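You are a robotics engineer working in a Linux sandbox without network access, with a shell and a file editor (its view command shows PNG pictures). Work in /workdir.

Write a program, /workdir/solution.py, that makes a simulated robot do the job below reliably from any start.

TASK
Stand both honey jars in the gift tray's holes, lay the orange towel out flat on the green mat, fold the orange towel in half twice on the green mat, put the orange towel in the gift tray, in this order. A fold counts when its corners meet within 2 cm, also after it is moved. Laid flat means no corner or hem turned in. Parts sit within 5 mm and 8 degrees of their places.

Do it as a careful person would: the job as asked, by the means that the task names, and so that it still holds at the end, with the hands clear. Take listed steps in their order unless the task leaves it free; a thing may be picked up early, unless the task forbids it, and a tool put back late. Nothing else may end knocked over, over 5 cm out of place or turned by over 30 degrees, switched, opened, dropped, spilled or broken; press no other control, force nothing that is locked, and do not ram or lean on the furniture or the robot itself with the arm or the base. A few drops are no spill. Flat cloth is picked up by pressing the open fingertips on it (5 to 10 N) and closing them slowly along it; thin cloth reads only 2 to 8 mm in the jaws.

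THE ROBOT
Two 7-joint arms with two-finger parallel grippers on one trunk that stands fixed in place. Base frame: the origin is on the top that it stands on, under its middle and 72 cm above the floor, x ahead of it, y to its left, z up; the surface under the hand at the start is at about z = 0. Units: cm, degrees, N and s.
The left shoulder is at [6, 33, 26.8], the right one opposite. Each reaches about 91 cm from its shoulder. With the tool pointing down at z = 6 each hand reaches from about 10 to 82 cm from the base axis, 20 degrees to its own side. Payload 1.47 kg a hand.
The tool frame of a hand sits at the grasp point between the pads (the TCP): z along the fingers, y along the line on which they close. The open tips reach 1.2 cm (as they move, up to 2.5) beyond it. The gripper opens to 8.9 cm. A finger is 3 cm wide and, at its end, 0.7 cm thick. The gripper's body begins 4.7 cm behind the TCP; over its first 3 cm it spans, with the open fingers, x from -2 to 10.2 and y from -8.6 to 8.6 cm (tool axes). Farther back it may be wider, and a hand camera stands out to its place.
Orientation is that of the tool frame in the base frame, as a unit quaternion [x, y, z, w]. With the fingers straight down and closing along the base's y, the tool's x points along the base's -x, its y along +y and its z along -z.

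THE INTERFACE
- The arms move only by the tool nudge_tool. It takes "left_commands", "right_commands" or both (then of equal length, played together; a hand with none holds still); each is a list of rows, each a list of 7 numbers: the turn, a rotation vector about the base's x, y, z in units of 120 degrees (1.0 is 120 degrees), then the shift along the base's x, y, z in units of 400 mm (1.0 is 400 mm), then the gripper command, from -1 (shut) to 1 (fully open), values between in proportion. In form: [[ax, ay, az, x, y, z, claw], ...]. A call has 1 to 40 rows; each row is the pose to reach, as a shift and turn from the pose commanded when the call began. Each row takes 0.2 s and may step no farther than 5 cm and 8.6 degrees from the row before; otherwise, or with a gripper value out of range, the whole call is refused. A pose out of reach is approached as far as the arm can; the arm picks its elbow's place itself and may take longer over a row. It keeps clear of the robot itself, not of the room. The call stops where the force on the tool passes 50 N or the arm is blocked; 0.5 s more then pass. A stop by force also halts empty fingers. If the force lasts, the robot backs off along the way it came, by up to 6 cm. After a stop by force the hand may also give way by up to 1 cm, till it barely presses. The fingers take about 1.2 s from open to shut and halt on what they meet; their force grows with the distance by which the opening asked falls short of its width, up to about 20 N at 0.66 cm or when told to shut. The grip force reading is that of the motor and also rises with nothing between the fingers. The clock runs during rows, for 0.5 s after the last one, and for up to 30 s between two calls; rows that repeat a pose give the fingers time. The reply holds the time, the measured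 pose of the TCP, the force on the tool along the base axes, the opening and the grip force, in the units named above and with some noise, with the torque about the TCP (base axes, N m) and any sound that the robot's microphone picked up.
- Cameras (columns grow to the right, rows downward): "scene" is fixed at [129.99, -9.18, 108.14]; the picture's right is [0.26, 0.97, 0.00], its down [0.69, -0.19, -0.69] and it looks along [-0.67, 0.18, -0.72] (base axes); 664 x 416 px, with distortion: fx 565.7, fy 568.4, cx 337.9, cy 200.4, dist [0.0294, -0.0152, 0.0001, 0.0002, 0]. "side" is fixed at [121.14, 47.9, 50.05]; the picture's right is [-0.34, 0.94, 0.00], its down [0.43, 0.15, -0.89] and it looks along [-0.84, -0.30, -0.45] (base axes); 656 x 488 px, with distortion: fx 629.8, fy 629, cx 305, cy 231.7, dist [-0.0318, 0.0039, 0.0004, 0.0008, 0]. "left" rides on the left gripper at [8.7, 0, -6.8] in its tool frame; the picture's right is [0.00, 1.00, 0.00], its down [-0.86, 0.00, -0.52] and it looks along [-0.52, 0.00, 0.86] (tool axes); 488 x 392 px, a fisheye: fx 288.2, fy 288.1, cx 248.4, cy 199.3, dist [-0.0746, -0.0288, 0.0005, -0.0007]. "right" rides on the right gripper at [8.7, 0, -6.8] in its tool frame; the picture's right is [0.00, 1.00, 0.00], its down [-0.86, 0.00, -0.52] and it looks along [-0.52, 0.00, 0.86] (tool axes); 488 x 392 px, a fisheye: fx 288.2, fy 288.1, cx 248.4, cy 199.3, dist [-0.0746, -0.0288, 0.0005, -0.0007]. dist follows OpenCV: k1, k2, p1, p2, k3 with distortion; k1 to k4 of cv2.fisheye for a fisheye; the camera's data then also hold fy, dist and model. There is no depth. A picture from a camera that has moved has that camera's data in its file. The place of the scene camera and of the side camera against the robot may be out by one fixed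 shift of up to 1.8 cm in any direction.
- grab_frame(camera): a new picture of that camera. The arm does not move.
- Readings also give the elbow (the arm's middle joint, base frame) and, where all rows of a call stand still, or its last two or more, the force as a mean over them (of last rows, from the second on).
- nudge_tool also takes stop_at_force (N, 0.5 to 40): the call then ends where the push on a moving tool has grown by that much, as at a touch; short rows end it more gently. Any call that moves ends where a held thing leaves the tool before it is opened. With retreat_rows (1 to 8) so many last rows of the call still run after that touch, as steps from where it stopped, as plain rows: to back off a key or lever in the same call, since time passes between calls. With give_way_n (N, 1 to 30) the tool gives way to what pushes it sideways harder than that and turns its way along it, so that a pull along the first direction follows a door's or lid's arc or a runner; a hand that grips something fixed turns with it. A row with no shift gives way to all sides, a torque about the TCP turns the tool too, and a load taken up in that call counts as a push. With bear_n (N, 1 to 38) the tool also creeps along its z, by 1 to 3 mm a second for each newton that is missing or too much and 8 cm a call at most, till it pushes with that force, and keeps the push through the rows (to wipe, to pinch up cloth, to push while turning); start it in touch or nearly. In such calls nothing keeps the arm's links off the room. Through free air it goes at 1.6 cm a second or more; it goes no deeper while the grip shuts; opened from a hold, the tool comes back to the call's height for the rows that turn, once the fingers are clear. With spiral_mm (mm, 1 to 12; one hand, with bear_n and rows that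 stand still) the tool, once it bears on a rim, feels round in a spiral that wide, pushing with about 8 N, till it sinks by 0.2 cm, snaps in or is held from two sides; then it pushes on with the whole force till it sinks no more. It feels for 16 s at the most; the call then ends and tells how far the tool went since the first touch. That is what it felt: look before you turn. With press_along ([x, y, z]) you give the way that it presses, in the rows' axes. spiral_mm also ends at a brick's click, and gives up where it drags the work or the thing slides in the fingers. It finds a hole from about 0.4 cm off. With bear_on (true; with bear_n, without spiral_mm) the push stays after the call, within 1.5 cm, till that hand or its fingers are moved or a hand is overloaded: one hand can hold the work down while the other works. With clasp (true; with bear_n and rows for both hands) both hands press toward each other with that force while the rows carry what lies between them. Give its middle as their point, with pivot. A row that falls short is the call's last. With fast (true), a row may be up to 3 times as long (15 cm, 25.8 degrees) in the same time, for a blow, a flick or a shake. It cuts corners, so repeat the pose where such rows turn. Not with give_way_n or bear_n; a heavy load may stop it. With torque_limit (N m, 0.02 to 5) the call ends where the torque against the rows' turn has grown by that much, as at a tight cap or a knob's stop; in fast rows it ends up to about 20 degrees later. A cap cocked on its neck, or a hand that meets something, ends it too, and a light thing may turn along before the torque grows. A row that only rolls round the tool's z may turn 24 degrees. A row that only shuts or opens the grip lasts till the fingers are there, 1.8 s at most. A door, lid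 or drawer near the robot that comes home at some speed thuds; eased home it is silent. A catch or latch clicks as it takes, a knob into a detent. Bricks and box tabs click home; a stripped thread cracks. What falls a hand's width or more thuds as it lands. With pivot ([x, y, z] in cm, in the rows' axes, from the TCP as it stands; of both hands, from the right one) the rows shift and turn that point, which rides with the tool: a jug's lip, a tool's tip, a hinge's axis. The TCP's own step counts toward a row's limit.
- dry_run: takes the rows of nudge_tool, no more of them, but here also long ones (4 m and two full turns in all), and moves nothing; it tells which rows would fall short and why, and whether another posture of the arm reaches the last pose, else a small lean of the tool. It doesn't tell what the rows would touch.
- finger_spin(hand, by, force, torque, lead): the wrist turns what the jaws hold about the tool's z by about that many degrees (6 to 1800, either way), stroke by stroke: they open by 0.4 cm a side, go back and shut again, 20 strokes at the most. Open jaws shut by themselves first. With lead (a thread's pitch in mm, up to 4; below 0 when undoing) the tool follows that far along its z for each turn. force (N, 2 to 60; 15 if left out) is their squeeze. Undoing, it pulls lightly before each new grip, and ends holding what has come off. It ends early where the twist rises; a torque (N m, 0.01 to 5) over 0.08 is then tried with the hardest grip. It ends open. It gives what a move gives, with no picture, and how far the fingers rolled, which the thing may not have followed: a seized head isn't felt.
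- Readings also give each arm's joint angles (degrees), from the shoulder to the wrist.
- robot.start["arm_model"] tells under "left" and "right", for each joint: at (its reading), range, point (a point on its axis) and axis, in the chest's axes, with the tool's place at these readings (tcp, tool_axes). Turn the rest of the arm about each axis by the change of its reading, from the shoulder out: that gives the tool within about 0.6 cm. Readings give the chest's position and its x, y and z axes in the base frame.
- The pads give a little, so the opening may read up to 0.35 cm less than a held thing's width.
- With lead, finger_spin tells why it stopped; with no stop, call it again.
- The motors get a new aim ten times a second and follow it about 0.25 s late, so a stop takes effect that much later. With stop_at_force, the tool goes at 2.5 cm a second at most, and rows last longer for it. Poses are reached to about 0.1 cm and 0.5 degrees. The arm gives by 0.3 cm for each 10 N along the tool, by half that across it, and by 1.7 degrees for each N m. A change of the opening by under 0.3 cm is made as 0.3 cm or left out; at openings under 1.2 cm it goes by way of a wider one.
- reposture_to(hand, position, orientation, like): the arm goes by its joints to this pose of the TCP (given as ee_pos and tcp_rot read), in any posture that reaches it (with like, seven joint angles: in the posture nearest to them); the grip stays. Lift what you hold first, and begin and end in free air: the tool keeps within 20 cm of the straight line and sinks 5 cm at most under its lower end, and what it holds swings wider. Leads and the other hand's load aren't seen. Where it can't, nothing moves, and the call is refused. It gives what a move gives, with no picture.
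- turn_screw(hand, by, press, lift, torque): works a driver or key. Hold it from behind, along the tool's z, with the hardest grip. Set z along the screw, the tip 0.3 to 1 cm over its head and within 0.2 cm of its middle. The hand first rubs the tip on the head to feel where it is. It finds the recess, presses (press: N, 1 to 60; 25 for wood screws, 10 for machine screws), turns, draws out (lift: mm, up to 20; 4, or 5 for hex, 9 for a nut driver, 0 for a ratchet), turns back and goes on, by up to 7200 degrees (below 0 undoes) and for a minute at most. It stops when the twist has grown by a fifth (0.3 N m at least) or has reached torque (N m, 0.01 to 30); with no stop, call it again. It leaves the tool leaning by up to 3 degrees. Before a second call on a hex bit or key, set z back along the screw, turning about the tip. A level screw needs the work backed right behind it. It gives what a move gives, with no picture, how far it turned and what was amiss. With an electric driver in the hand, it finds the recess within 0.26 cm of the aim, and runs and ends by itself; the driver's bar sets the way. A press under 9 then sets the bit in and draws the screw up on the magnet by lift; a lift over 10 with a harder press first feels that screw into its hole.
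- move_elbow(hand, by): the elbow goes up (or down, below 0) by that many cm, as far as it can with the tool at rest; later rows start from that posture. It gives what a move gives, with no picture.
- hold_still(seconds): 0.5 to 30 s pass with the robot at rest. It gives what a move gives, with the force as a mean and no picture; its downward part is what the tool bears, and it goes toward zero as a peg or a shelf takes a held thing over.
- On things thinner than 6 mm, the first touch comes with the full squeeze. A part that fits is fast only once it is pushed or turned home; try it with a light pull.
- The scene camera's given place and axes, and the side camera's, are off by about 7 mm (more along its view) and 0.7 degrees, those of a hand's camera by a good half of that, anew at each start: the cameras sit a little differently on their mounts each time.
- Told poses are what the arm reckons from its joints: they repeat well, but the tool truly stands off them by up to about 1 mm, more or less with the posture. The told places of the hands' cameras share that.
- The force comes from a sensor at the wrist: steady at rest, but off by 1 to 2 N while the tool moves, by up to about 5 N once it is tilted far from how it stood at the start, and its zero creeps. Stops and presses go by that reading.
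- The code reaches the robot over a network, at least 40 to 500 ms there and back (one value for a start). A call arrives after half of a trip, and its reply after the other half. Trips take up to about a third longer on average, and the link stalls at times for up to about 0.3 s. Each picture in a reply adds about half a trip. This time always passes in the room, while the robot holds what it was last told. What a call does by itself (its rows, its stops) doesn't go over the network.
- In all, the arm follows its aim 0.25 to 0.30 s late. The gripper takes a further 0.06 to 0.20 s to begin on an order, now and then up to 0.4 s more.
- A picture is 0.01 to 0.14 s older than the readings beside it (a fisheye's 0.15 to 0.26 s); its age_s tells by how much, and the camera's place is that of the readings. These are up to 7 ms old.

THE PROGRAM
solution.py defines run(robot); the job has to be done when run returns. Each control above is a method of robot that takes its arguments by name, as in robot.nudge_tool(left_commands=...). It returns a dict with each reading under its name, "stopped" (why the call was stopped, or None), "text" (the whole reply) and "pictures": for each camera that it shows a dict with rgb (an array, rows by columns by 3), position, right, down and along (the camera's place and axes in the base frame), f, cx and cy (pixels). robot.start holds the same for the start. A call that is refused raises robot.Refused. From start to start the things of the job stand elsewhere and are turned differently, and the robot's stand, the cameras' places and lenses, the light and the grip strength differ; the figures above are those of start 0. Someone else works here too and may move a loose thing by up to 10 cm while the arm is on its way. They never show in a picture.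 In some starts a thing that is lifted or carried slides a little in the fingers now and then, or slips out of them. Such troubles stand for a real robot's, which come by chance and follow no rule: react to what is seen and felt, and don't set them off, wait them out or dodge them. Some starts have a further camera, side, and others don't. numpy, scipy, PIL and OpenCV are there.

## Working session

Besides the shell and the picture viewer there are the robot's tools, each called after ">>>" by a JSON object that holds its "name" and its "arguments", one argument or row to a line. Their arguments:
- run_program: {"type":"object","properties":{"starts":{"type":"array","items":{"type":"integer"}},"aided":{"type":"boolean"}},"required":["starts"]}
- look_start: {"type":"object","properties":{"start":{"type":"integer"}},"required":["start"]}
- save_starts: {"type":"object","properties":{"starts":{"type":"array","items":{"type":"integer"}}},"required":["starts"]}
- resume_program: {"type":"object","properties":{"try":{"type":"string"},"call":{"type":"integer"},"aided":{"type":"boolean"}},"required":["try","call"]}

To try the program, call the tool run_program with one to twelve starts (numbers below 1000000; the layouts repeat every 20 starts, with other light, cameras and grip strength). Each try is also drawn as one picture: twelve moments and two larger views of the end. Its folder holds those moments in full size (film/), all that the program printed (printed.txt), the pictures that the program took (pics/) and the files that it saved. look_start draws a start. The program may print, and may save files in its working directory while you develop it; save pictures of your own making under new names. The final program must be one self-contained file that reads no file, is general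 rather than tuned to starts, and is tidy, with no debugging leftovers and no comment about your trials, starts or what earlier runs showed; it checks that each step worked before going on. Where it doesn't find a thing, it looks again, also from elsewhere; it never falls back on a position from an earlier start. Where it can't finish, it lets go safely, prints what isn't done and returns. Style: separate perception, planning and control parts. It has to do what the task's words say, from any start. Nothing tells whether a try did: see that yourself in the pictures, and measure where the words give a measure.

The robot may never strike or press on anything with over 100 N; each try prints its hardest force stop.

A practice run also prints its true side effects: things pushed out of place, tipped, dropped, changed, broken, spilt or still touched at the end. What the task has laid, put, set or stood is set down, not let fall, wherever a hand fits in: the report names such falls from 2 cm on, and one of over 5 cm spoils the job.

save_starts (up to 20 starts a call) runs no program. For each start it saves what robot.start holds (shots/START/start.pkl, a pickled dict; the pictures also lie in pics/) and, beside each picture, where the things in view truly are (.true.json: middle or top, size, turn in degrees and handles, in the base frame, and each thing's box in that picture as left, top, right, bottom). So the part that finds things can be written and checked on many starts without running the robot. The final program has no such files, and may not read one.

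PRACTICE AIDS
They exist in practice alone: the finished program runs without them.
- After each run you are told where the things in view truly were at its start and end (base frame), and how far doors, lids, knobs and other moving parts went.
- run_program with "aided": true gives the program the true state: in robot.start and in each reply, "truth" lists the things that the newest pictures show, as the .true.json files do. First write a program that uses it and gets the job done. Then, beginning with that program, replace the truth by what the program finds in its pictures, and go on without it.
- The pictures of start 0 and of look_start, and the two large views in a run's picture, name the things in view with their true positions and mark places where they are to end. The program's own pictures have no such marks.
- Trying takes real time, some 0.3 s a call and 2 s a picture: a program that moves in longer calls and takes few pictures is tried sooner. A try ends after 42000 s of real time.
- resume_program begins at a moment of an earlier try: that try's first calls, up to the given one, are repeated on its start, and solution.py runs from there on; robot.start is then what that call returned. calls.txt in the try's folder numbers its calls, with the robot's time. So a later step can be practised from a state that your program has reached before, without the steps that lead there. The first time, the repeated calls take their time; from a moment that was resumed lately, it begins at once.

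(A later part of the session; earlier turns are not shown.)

```bash
cd /workdir && cat src/a_head.py src/c_planning.py
```

```text
"""Stand the honey jars in the gift tray, spread the towel on the mat, fold it twice and put it in the tray.

Lengths are in cm, angles in degrees, forces in N, all in the robot's base frame.
"""
from contextlib import suppress
from dataclasses import dataclass

import cv2
import numpy as np
from scipy.optimize import least_squares
from scipy.spatial.transform import Rotation

cv2.setNumThreads(1)

HANDS = ('left', 'right')
SHOULDER = {'left': np.array([6., 33.]), 'right': np.array([6., -33.])}
FEET, FOOT_RADIUS = (*SHOULDER.values(), np.zeros(2)), 6.3
CAMERA_IN_TOOL = (8.7, 0., -6.8)
FULL_GAP = 8.9

JAR_RADIUS, JAR_HEIGHT, LID_RADIUS = 2.6, 7.6, 2.52
JAR_GRIP, JAR_GAP = 6.3, 7.
TRAY_SIZE, TRAY_RIM, TRAY_FLOOR = np.array([36., 21.8]), 3.6, .5
HOLES, HOLE_RADIUS, HOLE_RIM = ((-14.2, -7.), (-14.2, 7.)), 2.78, 2.5
COMPARTMENT = (3.5, 0.)
TOWEL_LENGTH, TOWEL_WIDTH = 43., 31.5
ONE_LAYER = .125
FOLDS = [dict(gaps=(4., 4.), inset=1.2, offset=0., gathered=1.3, rise=0., force=7., spare=6., roll=30., least=ONE_LAYER),
         dict(gaps=(7.8, 7.8), inset=1.3, offset=0., gathered=2., rise=.4, force=5., spare=6., roll=30., least=.3)]
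PACK = dict(gap=7.8, inset=3., gathered=3., rise=.3, force=5., roll=15., start=6.5)


class Setback(Exception):
    """A step did not come out as planned."""


def unit(v):
    return np.asarray(v, float) / max(np.linalg.norm(v), 1e-9)


def heading(angle):
    return np.array([np.cos(np.radians(angle)), np.sin(np.radians(angle))])


def bearing(v):
    return float(np.degrees(np.arctan2(v[1], v[0])))


def normal(v):
    return np.array([-v[1], v[0]])


def nearest_turn(angle, wanted, period=180.):
    """The angle, changed by whole periods, that comes closest to the wanted one."""
    return angle + period * round((wanted - angle) / period)


# ----------------------------------------------------------------- planning

def pose(xy, z, yaw=180., lean=(0., 0.), gap=0.):
    """A hand's pose. At yaw 180 its camera is on the far side; lean is where and how far the fingers point."""
    return np.array([xy[0], xy[1], z, yaw, lean[0], lean[1], gap], float)


def changed(old, xy=None, z=None, yaw=None, lean=None, gap=None, shift=(0., 0., 0.)):
    new = old.copy()
    for part, value in ((slice(0, 2), xy), (2, z), (3, yaw), (slice(4, 6), lean), (6, gap)):
        if value is not None:
            new[part] = value
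    new[:3] += shift
    return new


def raised(old, by):
    return changed(old, shift=(0., 0., by))


def orientation(p):
    lean = Rotation.from_rotvec([p[5], -p[4], 0], degrees=True)
    return lean * Rotation.from_euler('z', p[3], degrees=True) * Rotation.from_quat([0, 1, 0, 0])


def nearest_hand(xy):
    return min(HANDS, key=lambda hand: np.linalg.norm(xy - SHOULDER[hand]))


def easy_yaw(hand, xy):
    """The yaw at which the wrist is in the middle of its range."""
    return bearing(xy - SHOULDER[hand]) + 180.


def lean_to_reach(hand, xy):
    """Close to its shoulder a hand has to point its fingers toward it."""
    inward = SHOULDER[hand] - xy
    return unit(inward) * np.interp(np.linalg.norm(inward), [11., 14., 19.5], [36., 22., 0.])


def fingertips(hand, xy, height=0., yaw=180., gap=0., lean=(0., 0.)):
    """The pose that has the fingertips at that height over xy."""
    p = pose(xy, height, yaw, lean + lean_to_reach(hand, np.asarray(xy)), gap)
    length = np.interp(gap, [4., 5., 6., 7., 8., FULL_GAP], [2.5, 2.4, 2.25, 2., 1.65, 1.2])
    p[:3] -= orientation(p).apply([0, 0, length])
    return raised(p, 1.2 * np.sin(np.radians(np.linalg.norm(p[4:6]))))


def watching(xy, height, yaw=180., pitch=13.):
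    """The pose that has the camera at that height over xy; at a pitch of 31 it looks straight down."""
    p = pose(xy, height, yaw, -pitch * heading(yaw), FULL_GAP)
    p[:3] -= orientation(p).apply(CAMERA_IN_TOOL)
    return p


def parked(hand):
    return pose(SHOULDER[hand] * [1, 1.55] + [25, 0], 28., gap=FULL_GAP)


def way_round(hand, start, goal, height, parts=5):
    """Up to the height, in an arc round the shoulder, and down to the goal."""
    def polar(p):
        out = p[:2] - SHOULDER[hand]
        lean = complex(*p[4:6]) / complex(*heading(p[3]))
        return np.array([np.linalg.norm(out), bearing(out), max(p[2], height), p[3], lean.real, lean.imag])

    way = [changed(start, z=max(start[2], height))]
    for radius, azimuth, z, yaw, ahead, aside in np.linspace(polar(start), polar(goal), parts + 1)[1:]:
        lean = ahead * heading(yaw) + aside * heading(yaw + 90)
        way.append(pose(SHOULDER[hand] + radius * heading(azimuth), z, yaw, lean, goal[6]))
    return way + [goal]


def clearance(grip, jar):
    """The room between the gripper at that pose and a jar that stands at that place."""
    wall = [[*(jar + JAR_RADIUS * heading(angle)), z] for angle in range(0, 360, 20) for z in (4., 6., 8.1)]
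    wall = orientation(grip).inv().apply(wall - grip[:3])
    boxes = (([-1.5, -4.6, 0.], [1.5, 4.6, 2.5]), ([-1.5, -6., -2.], [1.5, 6., 0.]),
             ([-2., -8.6, -4.7], [2., 8.6, -2.]), ([-2., -8.6, -12.], [12., 8.6, -4.7]))
    return min(np.linalg.norm(wall - np.clip(wall, low, high), axis=1).min() for low, high in boxes)


def jar_grips(hand, jar, hole, others):
    """Pairs of poses, for taking the jar and for setting it in the hole, that keep it upright; the best first."""
    def choices(place, z, pitch):
        needed = lean_to_reach(hand, place)
        for off in range(-90, 91, 15):
            yaw = easy_yaw(hand, place) + off
            grip = pose(place, z, yaw, pitch * heading(yaw), JAR_GAP)
            room = min([clearance(grip, other) for other in others] + [2.])
            if room > .4 and grip[4:6] @ unit(needed) >= np.linalg.norm(needed) - 2:
                yield abs(off) / 30 - 2 * room, grip

    pairs = [(pitch / 5 + cost + more, take, put) for pitch in (0., 12., 20., 26., 32.)
             for cost, take in choices(jar, JAR_GRIP, pitch)
             for more, put in choices(hole, JAR_GRIP + TRAY_FLOOR, pitch)]
    return [pair[1:] for pair in sorted(pairs, key=lambda pair: pair[0])]


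def distance_to_way(way, xy):
    points = np.concatenate([np.linspace(a[:2], b[:2], 8) for a, b in zip(way, way[1:])])
    return np.linalg.norm(points - xy, axis=1).min()


def both_hands(middle, span, height, line=-90., yaw=180., lean=(0., 0.), gap=0.):
    """Poses for both hands, span apart; line is the bearing from the left fingertips to the right ones."""
    half = heading(line) * span / 2
    return {hand: fingertips(hand, middle + side * half, height, yaw, gap, lean) for hand, side in zip(HANDS, (-1, 1))}


def in_turn(*stations):
    """Joins poses for several hands into a way for each."""
    return {hand: [station[hand] for station in stations] for hand in stations[0]}


def tip_grip(hand, tip, inward, gap):
    """The pose for pinching a corner that lies alone."""
    at = tip + (gap / 2 + .2) * inward
    return fingertips(hand, at, 0., nearest_turn(bearing(inward) + 90., (easy_yaw(hand, at) + 180) / 2), gap)


def laying_down(start, end, hanging, roll=0., drag=0.):
    """Places, heights and leans that trail hanging cloth from start toward end.

    The way sinks at 45 degrees. Length to spare, or at least the drag, is used up as the cloth touches down.
    """
    length, along, drop = np.linalg.norm(end - start), unit(end - start), hanging + 1.2
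    spare = max(length - drop, drag)
    for part in np.linspace(0, 1, 9):
        done = min(part * drop + spare * np.interp(part, [0, .25, 1], [0, .6, 1]), length)
        yield start + along * done, hanging + 2. - part * drop, -along * roll * part ** 1.5


def spreading_place(mat):
    """Where the towel is to lie flat: on the mat, as far from the robot's feet as that allows."""
    far = min(mat.middle[0] + mat.size[0] / 2 - 1., 56.5)
    near = max(far - TOWEL_WIDTH, SHOULDER['left'][0] + FOOT_RADIUS)
    side = mat.middle[1] - mat.size[1] / 2 + (1.8 if near > 18 else 0.)
    return Rectangle(np.array([near + TOWEL_WIDTH / 2, side + TOWEL_LENGTH / 2]), 0.,
                     np.array([TOWEL_WIDTH, TOWEL_LENGTH]))
```

```bash
cd /workdir && cat src/d_control.py
```

```text
# ------------------------------------------------------------------ control

class Arms:
    """Moves the two hands along straight lines between poses and keeps the newest readings."""

    def __init__(self, robot):
        self.robot = robot
        self.readings = dict(robot.start)
        self.aim = {}
        for hand in HANDS:
            self.aim[hand] = pose((0, 0), 0, gap=FULL_GAP)
            self.adopt_measured(hand)

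    def at(self, hand):
        return np.array(self.readings[hand + '_ee_pos'], float)

    def turned(self, hand):
        return Rotation.from_quat(self.readings[hand + '_tcp_rot'])

    def tips(self, hand):
        return self.at(hand) + self.turned(hand).apply([0, 0, 2.5])

    def span(self):
        return np.linalg.norm(self.tips('left') - self.tips('right'))

    def width(self, hand):
        return self.readings[hand + '_grip_width']

    def call(self, control, **arguments):
        try:
            reply = getattr(self.robot, control)(**arguments)
        except self.robot.Refused as refusal:
            raise Setback(f'{control} was refused: {refusal}')
        self.readings.update(reply)
        return reply

    def adopt_measured(self, hand):
        fingers = self.turned(hand).apply([0, 0, 1])
        lean = unit(fingers[:2]) * np.degrees(np.arccos(np.clip(-fingers[2], -1, 1)))
        upright = Rotation.from_rotvec([-lean[1], lean[0], 0], degrees=True) * self.turned(hand)
        yaw = nearest_turn(bearing(upright.apply([-1, 0, 0])), self.aim[hand][3], 360.)
        self.aim[hand] = pose(self.at(hand), self.at(hand)[2], yaw, lean, self.aim[hand][6])

    def commands(self, paths):
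        rows = {}
        for hand, poses in paths.items():
            back = self.turned(hand).inv()
            rows[hand + '_commands'] = [
                [*((orientation(p) * back).as_rotvec(degrees=True) / 120).tolist(),
                 *((p[:3] - self.at(hand)) / 40).tolist(),
                 float(np.clip(2 * p[6] / FULL_GAP - 1, -1, 1))] for p in poses]
        return rows

    def interpolate(self, ways, step, turn):
        """Cuts the ways, lists of poses of equal length for each hand, into rows that keep in step."""
        paths = {hand: [] for hand in ways}
        last = {hand: changed(self.aim[hand], xy=self.at(hand)[:2], z=self.at(hand)[2]) for hand in ways}
        for stops in zip(*ways.values()):
            stops = dict(zip(ways, stops))
            legs = [stops[hand] - last[hand] for hand in ways]
            count = int(np.ceil(max(max(np.linalg.norm(d[:3]) / step, (abs(d[3]) + np.linalg.norm(d[4:6])) / turn, 1)
                                    for d in legs)))
            for hand, d in zip(ways, legs):
                paths[hand] += [last[hand] + d * k / count for k in range(1, count + 1)]
            last = stops
        return paths

    def follow(self, ways, step=4.5, turn=7., **options):
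        """Moves through the ways and returns why the move was stopped, or None."""
        paths = self.interpolate(ways, step, turn)
        count = len(next(iter(paths.values())))
        for first in range(0, count, 40):
            part = {hand: poses[first:first + 40] for hand, poses in paths.items()}
            stopped = self.call('nudge_tool', **self.commands(part), **options)['stopped']
            for hand, poses in part.items():
                self.aim[hand] = poses[-1].copy()
            if stopped or 'bear_n' in options or any(self.is_off(hand) for hand in part):
                for hand in part:
                    self.adopt_measured(hand)
                return stopped or (None if 'bear_n' in options else 'fell short')
        return None

    def is_off(self, hand):
        twist = (orientation(self.aim[hand]) * self.turned(hand).inv()).magnitude()
        return np.linalg.norm(self.aim[hand][:3] - self.at(hand)) > 1.5 or np.degrees(twist) > 3

    def can_follow(self, ways):
        return 'fall short' not in self.robot.dry_run(**self.commands(self.interpolate(ways, 60., 60.)))['text']

    def reposture(self, hand, goal):
        """Goes to the pose with the elbow straight up and the wrist in the middle of its range."""
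        azimuth = bearing(goal[:2] - SHOULDER[hand])
        like = [-azimuth, -15., 0., 110., 0., 75., goal[3] - azimuth - 180.]
        self.call('reposture_to', hand=hand, position=goal[:3].tolist(),
                  orientation=orientation(goal).as_quat().tolist(), like=like)
        self.aim[hand] = changed(goal, gap=self.aim[hand][6])


class Hands(Arms):
    """What the hands can do with jars and cloth. A skill that doesn't work raises Setback."""

    def move(self, ways, **options):
        stopped = self.follow(ways, **options)
        if stopped:
            raise Setback(stopped)

    def travel(self, goals, height=16.):
        """Takes empty hands to their goals over everything that stands on the table."""
        for _ in range(3):
            stopped = self.follow({hand: way_round(hand, self.aim[hand], goal, height) + [goal]
                                   for hand, goal in goals.items()})
            if not stopped:
                return
            for hand in goals:
                self.unwind(hand)
        raise Setback(stopped)

    def unwind(self, hand):
        """Brings an empty hand out of an awkward posture."""
        out = self.at(hand)[:2] - SHOULDER[hand]
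        xy = SHOULDER[hand] + unit(out) * np.clip(np.linalg.norm(out), 28., 50.)
        self.follow({hand: [changed(raised(self.aim[hand], 6.), lean=lean_to_reach(hand, self.at(hand)[:2]))]})
        self.follow({hand: [changed(self.aim[hand], xy=xy, z=24., lean=(0., 0.))]})
        if self.at(hand)[2] > 18.:
            with suppress(Setback):
                self.reposture(hand, pose(xy, 28., easy_yaw(hand, xy)))

    def picture(self, hand, goal, **others):
        self.travel({hand: goal, **others})
        return self.snapshot(hand)

    def snapshot(self, hand):
        return self.call('grab_frame', camera=hand)['pictures'][hand]

    def set_gap(self, hands, gap):
        self.follow({hand: [changed(self.aim[hand], gap=gap)] * 2 for hand in hands})

    def lower(self, hand, goal, force):
        """Goes to the goal unless the hand touches something first, and tells whether it did."""
        return self.follow({hand: [goal]}, step=.5, stop_at_force=force) is not None

    def let_go(self, hands, gap=4.):
        self.set_gap(hands, gap)
        up = {hand: [raised(self.aim[hand], 6.)] for hand in hands}
        if self.follow(up):
            self.follow(up)

    def take_jar(self, hand, grip):
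        self.move({hand: [changed(grip, z=JAR_HEIGHT + 4.)]})
        if self.lower(hand, grip, 5.):
            raise Setback('the fingers met something beside the jar')
        self.set_gap([hand], 0.)
        if abs(self.width(hand) - 2 * JAR_RADIUS) > .5:
            raise Setback('the jar is not in the fingers')

    def seat_jar(self, hand, seated):
        """Lowers the held jar into a hole, feeling for it if the jar lands on the rim."""
        self.lower(hand, raised(seated, -.6), 4.)
        if 1. < self.at(hand)[2] - seated[2] < 2.3:
            self.follow({hand: [self.aim[hand]] * 3}, bear_n=8., spiral_mm=5., press_along=[0, 0, -1])
        if self.at(hand)[2] > seated[2] + 1.:
            raise Setback('the jar did not go into the hole')

    def pinch(self, grips, gathered=1.3, rise=0., least=ONE_LAYER, force=7.):
        """Presses the open fingertips on the cloth, gathers a ridge between them and shuts on it."""
        self.reach_down(grips)
        self.gather(grips, gathered, rise, least, force)

    def reach_down(self, poses):
        self.travel({hand: raised(p, 5.) for hand, p in poses.items()}, 12.)
        self.move({hand: [raised(p, .45)] for hand, p in poses.items()}, step=2.)

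    def gather(self, hands, gathered, rise=0., least=ONE_LAYER, force=7.):
        self.follow({hand: [changed(self.aim[hand], gap=gap) for gap in np.linspace(self.aim[hand][6], gathered, 6)]
                     for hand in hands}, bear_n=force)
        self.follow({hand: [changed(raised(self.aim[hand], rise), gap=0.)] * 2 for hand in hands})
        self.move({hand: [raised(self.aim[hand], 2.)] * 2 for hand in hands}, step=1.)
        self.check_held(hands, least)

    def drag(self, starts, ends):
        """Bears on flat cloth with shut fingers and takes it along."""
        self.reach_down(starts)
        self.follow({hand: [self.aim[hand], raised(end, .3)] for hand, end in ends.items()}, step=.6, bear_n=4.)
        self.move({hand: [raised(self.aim[hand], 6.)] for hand in ends})

    def check_held(self, hands, least=ONE_LAYER):
        if any(self.width(hand) < least for hand in hands):
            raise Setback('the towel is not in the fingers')

    def put_back(self, hands):
        self.follow({hand: [changed(self.aim[hand], z=3.1)] for hand in hands}, step=1., stop_at_force=4.)
        self.let_go(hands)

    def carry(self, ways, step=3.):
        self.move(ways, step=step)
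        self.check_held(ways)

    def stretch(self, middle, height, widest):
        """Draws the hands apart till the cloth between them is taut, and returns their distance."""
        if not self.follow(in_turn(both_hands(middle, widest, height)), step=.5, stop_at_force=2.5):
            raise Setback('the towel did not come taut')
        self.check_held(HANDS)
        return self.span() - .5
```

```bash
cd /workdir && cat src/e_job.py
```

```text
# ------------------------------------------------------------------ the job

class Job:
    def __init__(self, robot):
        self.hands = Hands(robot)
        self.mounts = {hand: np.zeros(6) for hand in HANDS}
        self.mat = self.brink = self.tray = None

    # Looking

    def look(self, hand, goal, **others):
        return View(self.hands.picture(hand, goal, **others), self.mounts[hand])

    def search(self, what, lookouts, find):
        """Looks from one place after another till find makes the thing out."""
        for xy, height in lookouts:
            hand = nearest_hand(np.array(xy))
            other = HANDS[hand == 'left']
            found = find(self.look(hand, watching(xy, height), **{other: parked(other)}))
            if found is not None:
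                return found
        raise Setback(f'{what} is nowhere to be seen')

    def survey(self):
        """Finds the mat, and by its straight sides how the hand cameras truly sit."""
        self.hands.reposture('right', pose((35, -30), 30))
        self.hands.reposture('left', pose((38, 22), 32))
        mat = self.search('the mat', [((40, 12), 46), ((40, -20), 46), ((40, 40), 46)], rough_mat)
        over = np.array([max(mat.middle[0], 32.), mat.middle[1]])
        pictures = [('left', self.hands.picture('left', watching(over, height, yaw, 31.), right=parked('right')))
                    for height, yaw in ((44, 100), (46, 180), (38, 260))]
        mat = Rectangle.around(np.concatenate([mat_points(View(picture)) for _, picture in pictures]))
        pictures += [('right', self.hands.picture('right', watching(over - [0, 8], 42, yaw, 25.), left=parked('left')))
                     for yaw in (200, 265)]
        self.mat, self.mounts = fit_mat(pictures, mat)
        self.brink = find_brink(View(pictures[0][1], self.mounts['left']), self.mat)

    def beside_mat(self, x, y):
        return np.array([max(self.mat.middle[0] + x, 30.), self.mat.middle[1] + y])

    def locate_tray(self):
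        lookouts = [(self.beside_mat(x, y), 44) for x, y in ((4, 37), (12, 30), (-4, 42), (4, -37))]
        self.tray = self.search('the tray', lookouts, find_tray)

    def loose_jars(self):
        def find(view):
            holes = np.array([[*self.tray.place(*hole), z] for hole in HOLES for z in (HOLE_RIM, JAR_HEIGHT)])
            holes = view.on_level(view.pixels(holes), JAR_HEIGHT)
            return [lid for lid in find_lids(view, view.origin[:2], 32.)
                    if np.linalg.norm(holes - lid, axis=1).min() > 3. and clear_of_robot(lid) > 0] or None

        lookouts = [(self.beside_mat(x, y), 40) for x, y in ((2, 14), (12, 5), (-8, 5), (0, -15), (0, 40))]
        return self.search('a jar', lookouts, find)

    def silhouette(self, xy, height=46., hand='left', **others):
        return Silhouette(self.look(hand, watching(xy, height), **others), self.mat, self.brink)

    # The jars

    def stand_jars(self):
        self.locate_tray()
        hand = nearest_hand(self.tray.middle)
        holes = sorted(HOLES, key=lambda hole: np.linalg.norm(self.tray.place(*hole) - SHOULDER[hand]))
        if np.linalg.norm(lean_to_reach(hand, self.tray.place(*holes[0]))) < 5:
            holes.reverse()
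        for count, hole in enumerate(holes):
            self.fill_hole(hand, hole, holes[:count])

    def fill_hole(self, hand, hole, filled):
        for _ in range(6):
            place = self.tray.place(*hole)
            view = self.look(hand, fingertips(hand, place, 17., easy_yaw(hand, place), FULL_GAP))
            if any(np.linalg.norm(lid - place) < 1. for lid in find_lids(view, place, 5., JAR_HEIGHT + TRAY_FLOOR)):
                return
            try:
                place = find_hole(view, place)
                if place is None:
                    raise Setback('the hole is not where it was')
                self.move_jar(hand, place, [self.tray.place(*other) for other in filled])
            except Setback as setback:
                self.recover(setback)
                self.locate_tray()
        raise Setback('a jar does not stand in its hole')

    def move_jar(self, hand, hole, seated):
        jars = sorted(self.loose_jars(), key=lambda jar: np.linalg.norm(jar - hole))
        others = jars[1:] + seated
        for take, put in jar_grips(hand, jars[0], hole, others)[:12]:
            if self.hands.can_follow({hand: way_round(hand, self.hands.aim[hand], take, 16.)
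                                      + way_round(hand, take, put, 16.)}):
                break
        else:
            raise Setback('the jar is out of reach')
        view = self.look(hand, changed(take, z=19., gap=FULL_GAP))
        lids = [lid for lid in find_lids(view, jars[0], 6.) if np.linalg.norm(lid - jars[0]) < 2.]
        if not lids:
            raise Setback('the jar is not where it was')
        take = changed(take, xy=lids[0])
        self.hands.take_jar(hand, take)
        take, put = changed(take, gap=0.), changed(put, gap=0.)
        way = way_round(hand, take, raised(put, 5.), JAR_GRIP + TRAY_RIM + 3.4)
        if any(distance_to_way(way, other) < 8.2 for other in others):
            way = way_round(hand, take, raised(put, 5.), JAR_GRIP + JAR_HEIGHT + 3.)
        self.hands.carry({hand: way})
        try:
            self.hands.seat_jar(hand, put)
        except Setback:
            self.hands.carry({hand: way_round(hand, self.hands.aim[hand], raised(take, 3.), 18.)})
            raise
        self.hands.let_go([hand], JAR_GAP - .3)

    # Spreading the towel

    def insist(self, hands, pinch):
        """Calls pinch, with the number of the try, till it doesn't fail."""
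        for count in range(2):
            try:
                return pinch(count)
            except Setback:
                self.hands.put_back([hand for hand in hands if self.hands.at(hand)[2] < 8.] or hands)
        return pinch(2)

    def take_tip(self, hand, over, direction, **others):
        """Pinches the corner that sticks out farthest in that direction."""
        def pinch(count):
            tip = self.silhouette(over, 36., hand, **others).tip(direction)
            self.hands.pinch({hand: tip_grip(hand, *tip, 4.2 + count)})

        self.insist([hand], pinch)

    def trail(self, hand):
        """Trails the towel, held anywhere, over the mat; the left hand takes the corner that comes last."""
        x, y = np.clip(self.mat.middle[0], 33., 40.), self.mat.middle[1]
        side, first, clear = (1, y + 22., 42.) if hand == 'left' else (-1, y - 33., 24.)
        top = pose((x, first), 42.)
        self.hands.carry({hand: [changed(self.hands.aim[hand], z=clear), top, top, top, pose((x, first - 2 * side), 39.),
                                 pose((x, first - 42 * side), 21.), pose((x, first - 49 * side), 4.)]})
        self.hands.let_go([hand], 6.)
        self.take_tip('left', (x, y + 5. * side - 5.), heading(90 * side), right=parked('right'))

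    def take_corner(self, heap):
        """Gets a corner of the towel into the left hand."""
        if self.mat.outside(heap) < -6.:
            return self.take_tip('left', (max(heap[0], 34.), heap[1]), heading(-70 if heap[1] > self.mat.middle[1] - 8 else 70),
                                 right=parked('right'))
        hand, other = HANDS if heap[1] > self.mat.middle[1] else HANDS[::-1]
        grip = fingertips(hand, heap, .3, 180., 7.)
        self.hands.travel({other: parked(other), hand: raised(grip, 7.)})
        self.hands.lower(hand, grip, 4.)
        self.hands.gather([hand], 2., force=5.)
        self.trail(hand)

    def take_diagonal(self, middle):
        """From one corner in the left hand to opposite corners in both; returns their distance."""
        hands = self.hands
        top = fingertips('left', (35., -2.), 53., lean=25. * heading(-50))
        for _ in range(4):
            hands.carry({'left': [changed(hands.aim['left'], z=max(hands.aim['left'][2], 24.)), top, top, top,
                                  raised(top, -2.), pose((35, 32), 37.), pose((35, 37), 29.)]})
            try:
                tail = self.silhouette((36., 8.), 36., 'right').tip(heading(-90))
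            except Setback:
                tail = None
            if tail is None or tail[0][1] > 18.:
                hands.travel({'right': parked('right')})
                self.trail('left')
                continue
            self.take_tip('right', (36., 8.), heading(-90))
            hands.carry(in_turn(both_hands(middle, 30., 30.)))
            span = hands.stretch(middle, 30., 55.)
            if span > TOWEL_LENGTH + 1.5:
                return span
            hands.carry(in_turn(both_hands(np.array([35., middle[1]]), 30., 14.)))
            hands.let_go(['right'])
            hands.travel({'right': parked('right')})
        raise Setback('the hands do not get opposite corners')

    def take_long_hem(self, heap):
        """From any heap to both hands holding the ends of a long hem; returns their distance."""
        hands, y = self.hands, self.mat.middle[1] - 4.
        start, end = np.array([min(self.brink - 4., 53.), y]), np.array([25., y])
        self.take_corner(heap)
        span = self.take_diagonal(start)
        self.lay(start, end, span, 25., drag=3.)
        hands.carry(in_turn(both_hands(end, span - 3., 7.), both_hands(end, span - 3., 7.)))
        view = View(hands.snapshot('right'), self.mounts['right'])
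        hand, side = ('left', 1) if stripe_bearing(view, end + [3.5, 14. - span / 2]) > 0 else ('right', -1)
        hands.carry(in_turn(both_hands(end, span, .8)))
        hands.let_go([hand])
        self.take_tip(hand, (min(start[0] - 7., 44.), y + 8. * side), heading(25 * side))

        middle = np.array([30., y + 3.])
        hands.carry(in_turn(both_hands(middle, 26., 34.)))
        span = hands.stretch(middle, 34., 45.)
        if span < TOWEL_WIDTH - 2:
            raise Setback('the hands do not hold a long hem')
        return span

    def lay(self, start, end, span, hanging, yaw=180., roll=0., drag=0.):
        """Lays down what hangs from both hands."""
        stations = [both_hands(xy, span, height, -90., yaw, lean)
                    for xy, height, lean in laying_down(start, end, hanging, roll, drag)]
        self.hands.carry(in_turn(stations[0], stations[0]))
        self.hands.carry(in_turn(*stations[1:]), step=2.5)

    def take_far_side(self, sheet):
        """Pinches a ridge at both ends of the far hem and returns the hands' distance."""
        span, middle = sheet.size[1] - 3.4, sheet.place(sheet.size[0] / 2 - 3.2, 0.)
        self.insist(HANDS, lambda count: self.hands.pinch(
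            both_hands(middle, span - count, 0., sheet.turn - 90., sheet.turn + 90., gap=4.2 + count / 2)))
        self.hands.carry(in_turn(both_hands(middle - [12., 0.], self.hands.span(), 20., yaw=90.)))
        return self.hands.span()

    def spread(self, heap):
        """Lays the towel flat and returns its rectangle.

        The held hem is let go just beyond the table's edge, where its creases fall open, and then drawn back.
        """
        place, hands = spreading_place(self.mat), self.hands
        y = max(place.middle[1], self.mat.middle[1] - 2.)
        span, yaw, hanging, beyond = self.take_long_hem(heap), 180., TOWEL_WIDTH - 1., 5.
        for _ in range(3):
            end = np.array([self.brink + beyond, y])
            self.lay(np.array([max(end[0] - hanging - 9., 19.), y]), end, span, hanging, yaw, drag=3.)
            hands.let_go(HANDS)
            cloth = self.silhouette((self.brink - 16., y), 40., right=parked('right'))
            sheet = cloth.rectangle(place.size)
            if abs(sheet.size[1] - TOWEL_LENGTH) > 6. or cloth.outline[:, 0].min() > self.brink - 17.:
                self.draw_back(cloth)
                break
            self.slide(Rectangle(sheet.place((TOWEL_WIDTH - sheet.size[0]) / 2, 0.), sheet.turn, place.size), place)
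            cloth = self.silhouette(place.middle + [2, 0], right=parked('right'))
            sheet = cloth.rectangle(place.size)
            if cloth.flaw(sheet) < 1. and np.abs(sheet.size - place.size).max() < .9:
                return sheet
            if cloth.flaw(sheet) > 7.:
                break
            span, yaw, hanging, beyond = self.take_far_side(sheet), 90., TOWEL_WIDTH - 3., 3.
        raise Setback('the towel does not lie flat')

    def draw_back(self, cloth):
        """Draws a towel that lies askew over the table's edge back onto the mat."""
        tip, inward = cloth.tip(heading(180.))
        self.hands.pinch({'left': tip_grip('left', tip, inward, 5.)})
        self.hands.carry({'left': [fingertips('left', (22., self.mat.middle[1] - 4.), 10.)]})
        self.hands.put_back(['left'])

    def slide(self, sheet, place):
        spots = {'left': (3. - TOWEL_WIDTH / 2, 10.), 'right': (3. - TOWEL_WIDTH / 2, -16.)}
        self.hands.drag(*({hand: fingertips(hand, where.place(*spot)) for hand, spot in spots.items()}
                          for where in (sheet, place)))

    # Folding and packing

    def fold(self, sheet, crease_x, gaps, inset, offset, gathered, rise, force, spare, roll, least):
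        """Lifts the towel by the ends of its middle line, turns it a quarter and lays it down doubled."""
        hands, span, hanging = self.hands, sheet.size[0] - 2 * inset, sheet.size[1] / 2
        hands.pinch({hand: both_hands(sheet.place(0., offset), span, 0., sheet.turn, 180. + sheet.turn, gap=gap)[hand]
                     for hand, gap in zip(HANDS, gaps)}, gathered, rise, least, force)
        crease = np.array([crease_x, self.mat.middle[1] - 8.])
        start = np.array([max(crease_x - hanging - 1.2 - spare, 15.5), crease[1]])
        turning = np.linspace([*sheet.middle, sheet.turn], [*start, -90.], 7)
        hands.carry(in_turn(*[both_hands(np.array(xy), span, hanging + 2., line, line + 180.) for *xy, line in turning]))
        self.lay(start, crease, span, hanging, 90., roll)
        hands.let_go(HANDS, 3.)
        cloth = self.silhouette(crease - [hanging / 2 - 1., 0.], hanging + 14., right=parked('right'))
        return cloth.rectangle(np.array([hanging, sheet.size[0]]))

    def fold_twice(self, sheet):
        far = self.mat.middle[0] + self.mat.size[0] / 2
        return self.fold(self.fold(sheet, min(far - 1.3, 50.), **FOLDS[0]), min(far - 3., 44.), **FOLDS[1])

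    def pack(self, packet, gap, inset, gathered, rise, force, roll, start):
        """Takes the folded towel by the middle of its spine and lays it in the tray."""
        hands, hanging = self.hands, TOWEL_WIDTH / 2
        self.locate_tray()
        hands.pinch({'left': fingertips('left', packet.place(packet.size[0] / 2 - inset, 0.), 0., 90. + packet.turn, gap)},
                    gathered, rise, .3, force)
        yaw = nearest_turn(self.tray.turn, 180.)
        middle, along = self.tray.place(*COMPARTMENT), heading(yaw - 90.)
        way = [fingertips('left', xy, height + TRAY_FLOOR + .5, yaw, 0., lean) for xy, height, lean
               in laying_down(middle - along * start, middle + along * (hanging / 2 - 1.), hanging - 2., roll)]
        hands.carry({'left': way_round('left', hands.aim['left'], way[0], hanging + TRAY_RIM + 7.)}, step=2.5)
        hands.carry({'left': way}, step=2.)
        hands.let_go(['left'], 3.5)
        self.look('left', watching(middle, 30.))

    def locate_heap(self):
        lookouts = [(self.beside_mat(x, y), 44) for x, y in ((5, -22), (5, 5), (15, -35), (-5, -40))]
        return self.search('the towel', lookouts, lambda view: find_heap(view, self.mat, self.tray))

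    def recover(self, setback):
        """Sets down what the hands hold, the towel over the mat, and opens them."""
        hands = self.hands
        holding = [hand for hand in HANDS if hands.aim[hand][6] < 1. and hands.width(hand) > .05]
        if holding and max(hands.width(hand) for hand in holding) < 3.:
            shift = self.beside_mat(-3., -4.) - np.mean([hands.at(hand)[:2] for hand in holding], axis=0)
            above = {hand: changed(hands.aim[hand], z=max(hands.at(hand)[2], 14.)) for hand in holding}
            hands.follow({hand: [p, fingertips(hand, p[:2] + shift, p[2] - 2.5, p[3])] for hand, p in above.items()})
            hands.follow({hand: [changed(hands.aim[hand], z=8.)] for hand in holding}, step=3.)
        if holding:
            hands.follow({hand: [changed(hands.aim[hand], z=3.2)] for hand in holding}, step=1., stop_at_force=4.)
        for hand in HANDS:
            hands.let_go([hand], max(hands.width(hand) + 1.5, 4.) if hands.width(hand) < 7 else FULL_GAP)


def run(robot):
    job = Job(robot)
    job.survey()
    job.stand_jars()
    for _ in range(2):
        try:
            job.pack(job.fold_twice(job.spread(job.locate_heap())), **PACK)
            break
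        except Setback as setback:
            job.recover(setback)
    job.hands.travel({hand: parked(hand) for hand in HANDS})
```

```bash
cd /workdir && cat src/b_perception.py
```

```text
# --------------------------------------------------------------- perception

@dataclass
class Rectangle:
    middle: np.ndarray
    turn: float
    size: np.ndarray

    def axes(self):
        return np.array([heading(self.turn), heading(self.turn + 90)])

    def local(self, xy):
        return (xy - self.middle) @ self.axes().T

    def place(self, x, y):
        return self.middle + np.array([x, y]) @ self.axes()

    def outside(self, xy):
        """How far points lie beyond the nearest side; below zero inside."""
        return (np.abs(self.local(xy)) - self.size / 2).max(-1)

    def corners(self):
        return np.array([self.place(*(self.size / 2 * s)) for s in ((-1, -1), (1, -1), (1, 1), (-1, 1))])

    @staticmethod
    def around(points):
        middle, size, turn = cv2.minAreaRect(np.float32(points))
        upright = nearest_turn(turn, 0., 90.)
        return Rectangle(np.array(middle), upright, np.array(size[::-1] if round((upright - turn) / 90) % 2 else size))


class View:
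    """A picture of a hand's fisheye camera, taken with open fingers; mount corrects the camera's told place."""

    def __init__(self, picture, mount=np.zeros(6)):
        self.picture = picture
        told = np.array([picture['right'], picture['down'], picture['along']], float)
        self.origin = np.array(picture['position'], float) + mount[:3] @ told
        self.axes = Rotation.from_rotvec(mount[3:], degrees=True).as_matrix() @ told
        self.focus = np.array([picture['f'], picture['fy']])
        self.centre = np.array([picture['cx'], picture['cy']])

    def bend(self, angle):
        return angle * np.polyval([*self.picture['dist'][3::-1], 1.], angle ** 2)

    def pixels(self, points):
        d = (points - self.origin) @ self.axes.T
        off = np.linalg.norm(d[..., :2], axis=-1, keepdims=True) + 1e-9
        return self.centre + self.focus * d[..., :2] / off * self.bend(np.minimum(np.arctan2(off, d[..., 2:]), 1.2))

    def on_level(self, pixels, z=0.):
        d = (pixels - self.centre) / self.focus
        off = np.linalg.norm(d, axis=-1, keepdims=True) + 1e-9
        angles = np.linspace(0, 1.2, 240)
        rays = np.concatenate([d / off * np.tan(np.interp(off, self.bend(angles), angles)), np.ones_like(off)], -1)
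        rays = rays @ self.axes
        return self.origin[:2] + rays[..., :2] * (z - self.origin[2]) / np.minimum(rays[..., 2:], -1e-3)

    def shows(self, pixels):
        """Whether the pixels lie in the picture and clear of the hand's own fingers and body."""
        across, down = np.moveaxis(pixels - self.centre, -1, 0)
        framed = ((pixels > 2) & (pixels < np.array(self.picture['rgb'].shape[1::-1]) - 3)).all(-1)
        return framed & (np.hypot(across, down) < 245) & (down < 142) & ((down < 36) | (np.abs(across) < 72))


class Plan:
    """A view redrawn as seen from straight above, true to scale for what lies at the height z."""

    def __init__(self, view, middle, reach, z=0., cell=.15):
        steps = np.arange(-reach, reach, cell)
        self.cell, self.z, self.first = cell, z, np.asarray(middle) - reach
        self.xy = np.stack(np.meshgrid(steps, steps), -1) + middle
        pixels = view.pixels(np.dstack([self.xy, np.full(self.xy.shape[:2], z)]))
        self.seen = view.shows(pixels)
        self.rgb = cv2.remap(np.float32(view.picture['rgb']), np.float32(pixels), None, cv2.INTER_LINEAR)

    def disc(self, width):
        return cv2.getStructuringElement(cv2.MORPH_ELLIPSE, (int(width / self.cell) | 1,) * 2)

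    def morph(self, mask, how, width):
        return cv2.morphologyEx(np.uint8(mask), how, self.disc(width)) > 0

    def blur(self, image, width):
        return cv2.GaussianBlur(np.float32(image), (0, 0), width / self.cell)

    def outline(self, mask):
        return self.first + self.cell * largest_outline(mask)


def largest_outline(mask):
    outlines = cv2.findContours(np.uint8(mask), cv2.RETR_EXTERNAL, cv2.CHAIN_APPROX_NONE)[0]
    return max(outlines, key=cv2.contourArea)[:, 0].astype(float) if outlines else np.zeros((0, 2))


def is_green(rgb):
    red, green, blue = np.moveaxis(np.float32(rgb), -1, 0)
    return (green > 1.24 * red + 3) & (green > 1.02 * blue + 2)


def warmth(rgb):
    """Near 0 for white and grey, about 0.25 for pale wood, over 0.5 for orange and gold."""
    return (rgb[..., 0] - rgb[..., 2]) / (rgb[..., 0] + rgb[..., 2] + 10.)


def is_orange(rgb):
    return (warmth(rgb) > .38) & (rgb[..., 0] > 1.25 * rgb[..., 1])


def snap_to_edge(rgb, pixels):
    """Moves pixels near an edge of the mat's green to the steepest place of that edge."""
    red = cv2.GaussianBlur(np.float32(rgb[..., 0]), (0, 0), .9)
    slope = np.dstack([cv2.Sobel(red, cv2.CV_32F, 1, 0), cv2.Sobel(red, cv2.CV_32F, 0, 1)])
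    offsets = np.linspace(-2.5, 2.5, 11)
    for _ in range(2):
        across = cv2.remap(slope, np.float32(pixels[None]), None, cv2.INTER_LINEAR)[0]
        across /= np.linalg.norm(across, axis=1, keepdims=True) + 1e-6
        samples = cv2.remap(slope, np.float32(pixels + offsets[:, None, None] * across), None, cv2.INTER_LINEAR)
        weight = np.maximum((samples * across).sum(-1), 0) ** 3 + 1e-6
        pixels = pixels + (offsets @ weight / weight.sum(0))[:, None] * across
    return pixels


def mat_edge(view):
    """Pixels on the outline of the green area."""
    pixels = largest_outline(is_green(cv2.GaussianBlur(view.picture['rgb'], (0, 0), .8)))[::4]
    pixels = pixels[view.shows(pixels)]
    return snap_to_edge(view.picture['rgb'], pixels) if len(pixels) else pixels


def mat_points(view):
    return view.on_level(mat_edge(view))


def rough_mat(view):
    points = mat_points(view)
    return Rectangle.around(points) if len(points) > 60 else None


def fit_mat(pictures, mat):
    """Fits the mat's sides and the cameras' mounts to one another; pictures is a list of (hand, picture)."""
    edges = [mat_edge(View(picture)) for _, picture in pictures]

    def unpack(p):
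        return Rectangle(p[:2], p[2], p[3:5]), dict(zip(HANDS, p[5:].reshape(2, 6)))

    def misfit(p):
        sides, mounts = unpack(p)
        return [sides.outside(View(picture, mounts[hand]).on_level(edge))
                for (hand, picture), edge in zip(pictures, edges)]

    p = np.r_[mat.middle, mat.turn, mat.size, np.zeros(12)]
    for slack in (3., 1., .4, .25):
        near = np.abs(np.concatenate(misfit(p))) < slack
        p = least_squares(lambda q: np.r_[np.concatenate(misfit(q))[near], .3 * q[5:]], p,
                          loss='soft_l1', f_scale=slack / 4, max_nfev=12).x
    return unpack(p)


def find_brink(view, mat):
    """The x at which the table ends, beyond the mat."""
    first = mat.middle[0] + mat.size[0] / 2 + .7
    plan = Plan(view, (first + 6., mat.middle[1]), 6., cell=.1)
    steps = np.linalg.norm(np.diff(np.median(plan.blur(plan.rgb, .2), axis=0), axis=0), axis=1)
    return first + plan.cell * (steps.argmax() + .5)


def edge_directions(plan):
    """For each cell twice the direction of its edge, as a complex number of size 1 where the edge is clear."""
    shades = np.log(plan.blur(plan.rgb, plan.cell) + 8)
    slope = cv2.Sobel(shades, cv2.CV_32F, 1, 0) + 1j * cv2.Sobel(shades, cv2.CV_32F, 0, 1)
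    edges = (slope ** 2).sum(-1)
    return edges / (np.abs(edges) + .05) * plan.seen


def ring(radius, middle=(0., 0.)):
    """A drawing of a circle: its points and their normals as complex numbers."""
    spokes = np.exp(2j * np.pi * np.arange(0, 1, .01 / radius))
    return complex(*middle) + radius * spokes, spokes


def frame(size):
    corners = Rectangle(np.zeros(2), 0., size).corners() @ [1, 1j]
    sides = [np.linspace(a, b, int(8 * abs(b - a))) for a, b in zip(corners, np.roll(corners, -1))]
    return np.concatenate(sides), np.concatenate([np.full(len(s), 1j * np.exp(1j * np.angle(s[1] - s[0]))) for s in sides])


def match(plan, edges, points, normals):
    """How well a drawing fits the edges at each cell, from -1 to 1."""
    half = int(np.abs(np.r_[points.real, points.imag]).max() / plan.cell) + 4
    stencil = np.zeros((2 * half + 1,) * 2, complex)
    cells = np.int32(np.round([points.imag / plan.cell, points.real / plan.cell])) + half
    np.add.at(stencil, tuple(cells), normals ** 2 / len(points))
    return sum(cv2.filter2D(np.float32(part(edges)), -1, plan.blur(part(stencil), .9 * plan.cell),
                            borderType=cv2.BORDER_CONSTANT) for part in (np.real, np.imag))


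def circles(plan, radius, least):
    """Middles of round edges of that radius, the clearest first."""
    score = match(plan, edge_directions(plan), *ring(radius))
    peaks = np.argwhere((score > least) & (score >= cv2.dilate(score, plan.disc(4 * radius))))
    found = []
    for row, column in sorted(peaks, key=lambda peak: -score[tuple(peak)]):
        top = np.s_[max(row - 3, 0):row + 4, max(column - 3, 0):column + 4]
        weight = np.maximum(score[top] - .85 * score[row, column], 0)
        found.append(np.tensordot(weight, plan.xy[top], 2) / weight.sum())
    return found


def find_tray(view):
    """The tray by its rim and its holes, which lie at its own minus x end; None if it isn't seen well."""
    plan = Plan(view, view.origin[:2], 45., TRAY_RIM - .3, .35)
    edges = edge_directions(plan)
    parts = [frame(TRAY_SIZE)] + [ring(HOLE_RADIUS, hole) for hole in HOLES]
    points, normals = (np.concatenate(part) for part in zip(*parts))

    def best_at(turn):
        spin = np.exp(1j * np.radians(turn))
        score = match(plan, edges, points * spin, normals * spin)
        return score.max(), turn, plan.xy[np.unravel_index(score.argmax(), score.shape)]

    rough = max((best_at(turn) for turn in range(-180, 180, 4)), key=lambda fit: fit[0])[1]
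    score, turn, middle = max((best_at(rough + k / 2) for k in range(-5, 6)), key=lambda fit: fit[0])
    tray = Rectangle(middle, turn, TRAY_SIZE)
    wooden = np.mean(warmth(plan.rgb[plan.seen & (tray.outside(plan.xy) < 0)]) > .03) > .7
    return tray if score > .5 and wooden else None


def find_hole(view, near):
    found = circles(Plan(view, near, 5., HOLE_RIM, .1), HOLE_RADIUS, .3)
    return next((hole for hole in found if np.linalg.norm(hole - near) < 1.2), None)


def find_lids(view, near, reach, z=JAR_HEIGHT):
    """Middles of golden lids at the height z."""
    plan = Plan(view, near, reach, z, .1 if reach < 16 else .15)
    lids = []
    for middle in circles(plan, LID_RADIUS, .6):
        red, green, blue = plan.rgb[np.linalg.norm(plan.xy - middle, axis=-1) < .8 * LID_RADIUS].mean(0)
        if green > 1.08 * blue and 1.4 * green > red > .85 * green:
            lids.append(middle)
    return lids


def find_heap(view, mat, tray):
    """The place where orange stripes lie thickest on the table, or None."""
    plan = Plan(view, view.origin[:2], 45., 2., .25)
    warm = warmth(plan.blur(plan.rgb, .2))
    pale_or_green = (warm < .22) & (plan.rgb.max(-1) > 45) & plan.seen
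    table = plan.morph(plan.morph(pale_or_green, cv2.MORPH_OPEN, .8), cv2.MORPH_CLOSE, 5.)
    stripes = is_orange(plan.rgb) & table & plan.seen & (tray.outside(plan.xy) > 2.5) & (mat.outside(plan.xy) < 30)
    density = plan.blur(stripes, 3.)
    return plan.xy[np.unravel_index(density.argmax(), density.shape)] if density.max() > .08 else None


def clear_of_robot(xy):
    return np.min([np.linalg.norm(xy - foot, axis=-1) for foot in FEET], axis=0) - FOOT_RADIUS


def stripe_bearing(view, xy):
    """The bearing of the towel's stripes round that place, from -90 to 90; they run along its long hems."""
    return np.degrees(np.angle(-edge_directions(Plan(view, xy, 3.5, 1.)).sum())) / 2


class Silhouette:
    """The outline of the towel on and beside the mat; edge is the part of it that shows against the green."""

    def __init__(self, view, mat, brink, z=.3):
        plan = Plan(view, mat.middle, 32., z)
        rgb = plan.blur(plan.rgb, .12)
        clear = plan.seen & (clear_of_robot(plan.xy) > .5)
        field = clear & (mat.outside(plan.xy) < -.5)
        beside = clear & ~field & (plan.xy < [brink - .5, mat.middle[1] + 20.]).all(-1) & (plan.xy[..., 0] > 15.)
        cloth = plan.morph(field & ~is_green(rgb), cv2.MORPH_OPEN, .7)
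        cloth &= plan.morph(plan.morph(cloth, cv2.MORPH_OPEN, 1.7), cv2.MORPH_DILATE, 3.5)
        stripes = plan.morph(beside & is_orange(rgb), cv2.MORPH_OPEN, .4)
        cloth |= beside & plan.morph(cloth | stripes, cv2.MORPH_CLOSE, 8.)
        cells = largest_outline(cloth).astype(int)
        self.outline = plan.first + plan.cell * cells
        self.inside = plan.xy[cloth]
        self.edge = self.outline[plan.morph(field, cv2.MORPH_ERODE, .5)[cells[:, 1], cells[:, 0]]]
        if len(self.edge) < 80:
            raise Setback('the towel is not on the mat')
        pixels = view.pixels(np.c_[self.edge, np.full(len(self.edge), z)])
        self.edge = view.on_level(snap_to_edge(view.picture['rgb'], pixels), z)

    def tip(self, direction):
        """The point that sticks out farthest in that direction, and the way from it into the cloth."""
        tip = self.outline[np.argmax(self.outline @ direction)]
        return tip, unit(self.inside[np.linalg.norm(self.inside - tip, axis=1) < 4.5].mean(0) - tip)

    def rectangle(self, size):
        """The rectangle of about that size that fits the edge best."""
        rough = Rectangle.around(self.outline)

        def misfit(p):
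            return np.r_[Rectangle(p[:2], p[2], p[3:]).outside(self.edge), .7 * (p[3:] - size)]

        p = least_squares(misfit, np.r_[rough.middle, rough.turn, rough.size], loss='soft_l1', f_scale=.2).x
        return Rectangle(p[:2], p[2], p[3:])

    def flaw(self, sheet):
        """How far the towel's edge and corners stray from the rectangle at most."""
        corners = sheet.corners()[clear_of_robot(sheet.corners()) > .9]
        missing = [np.linalg.norm(self.outline - corner, axis=1).min() for corner in corners]
        return max([np.abs(sheet.outside(self.edge)).max(), *missing])
```

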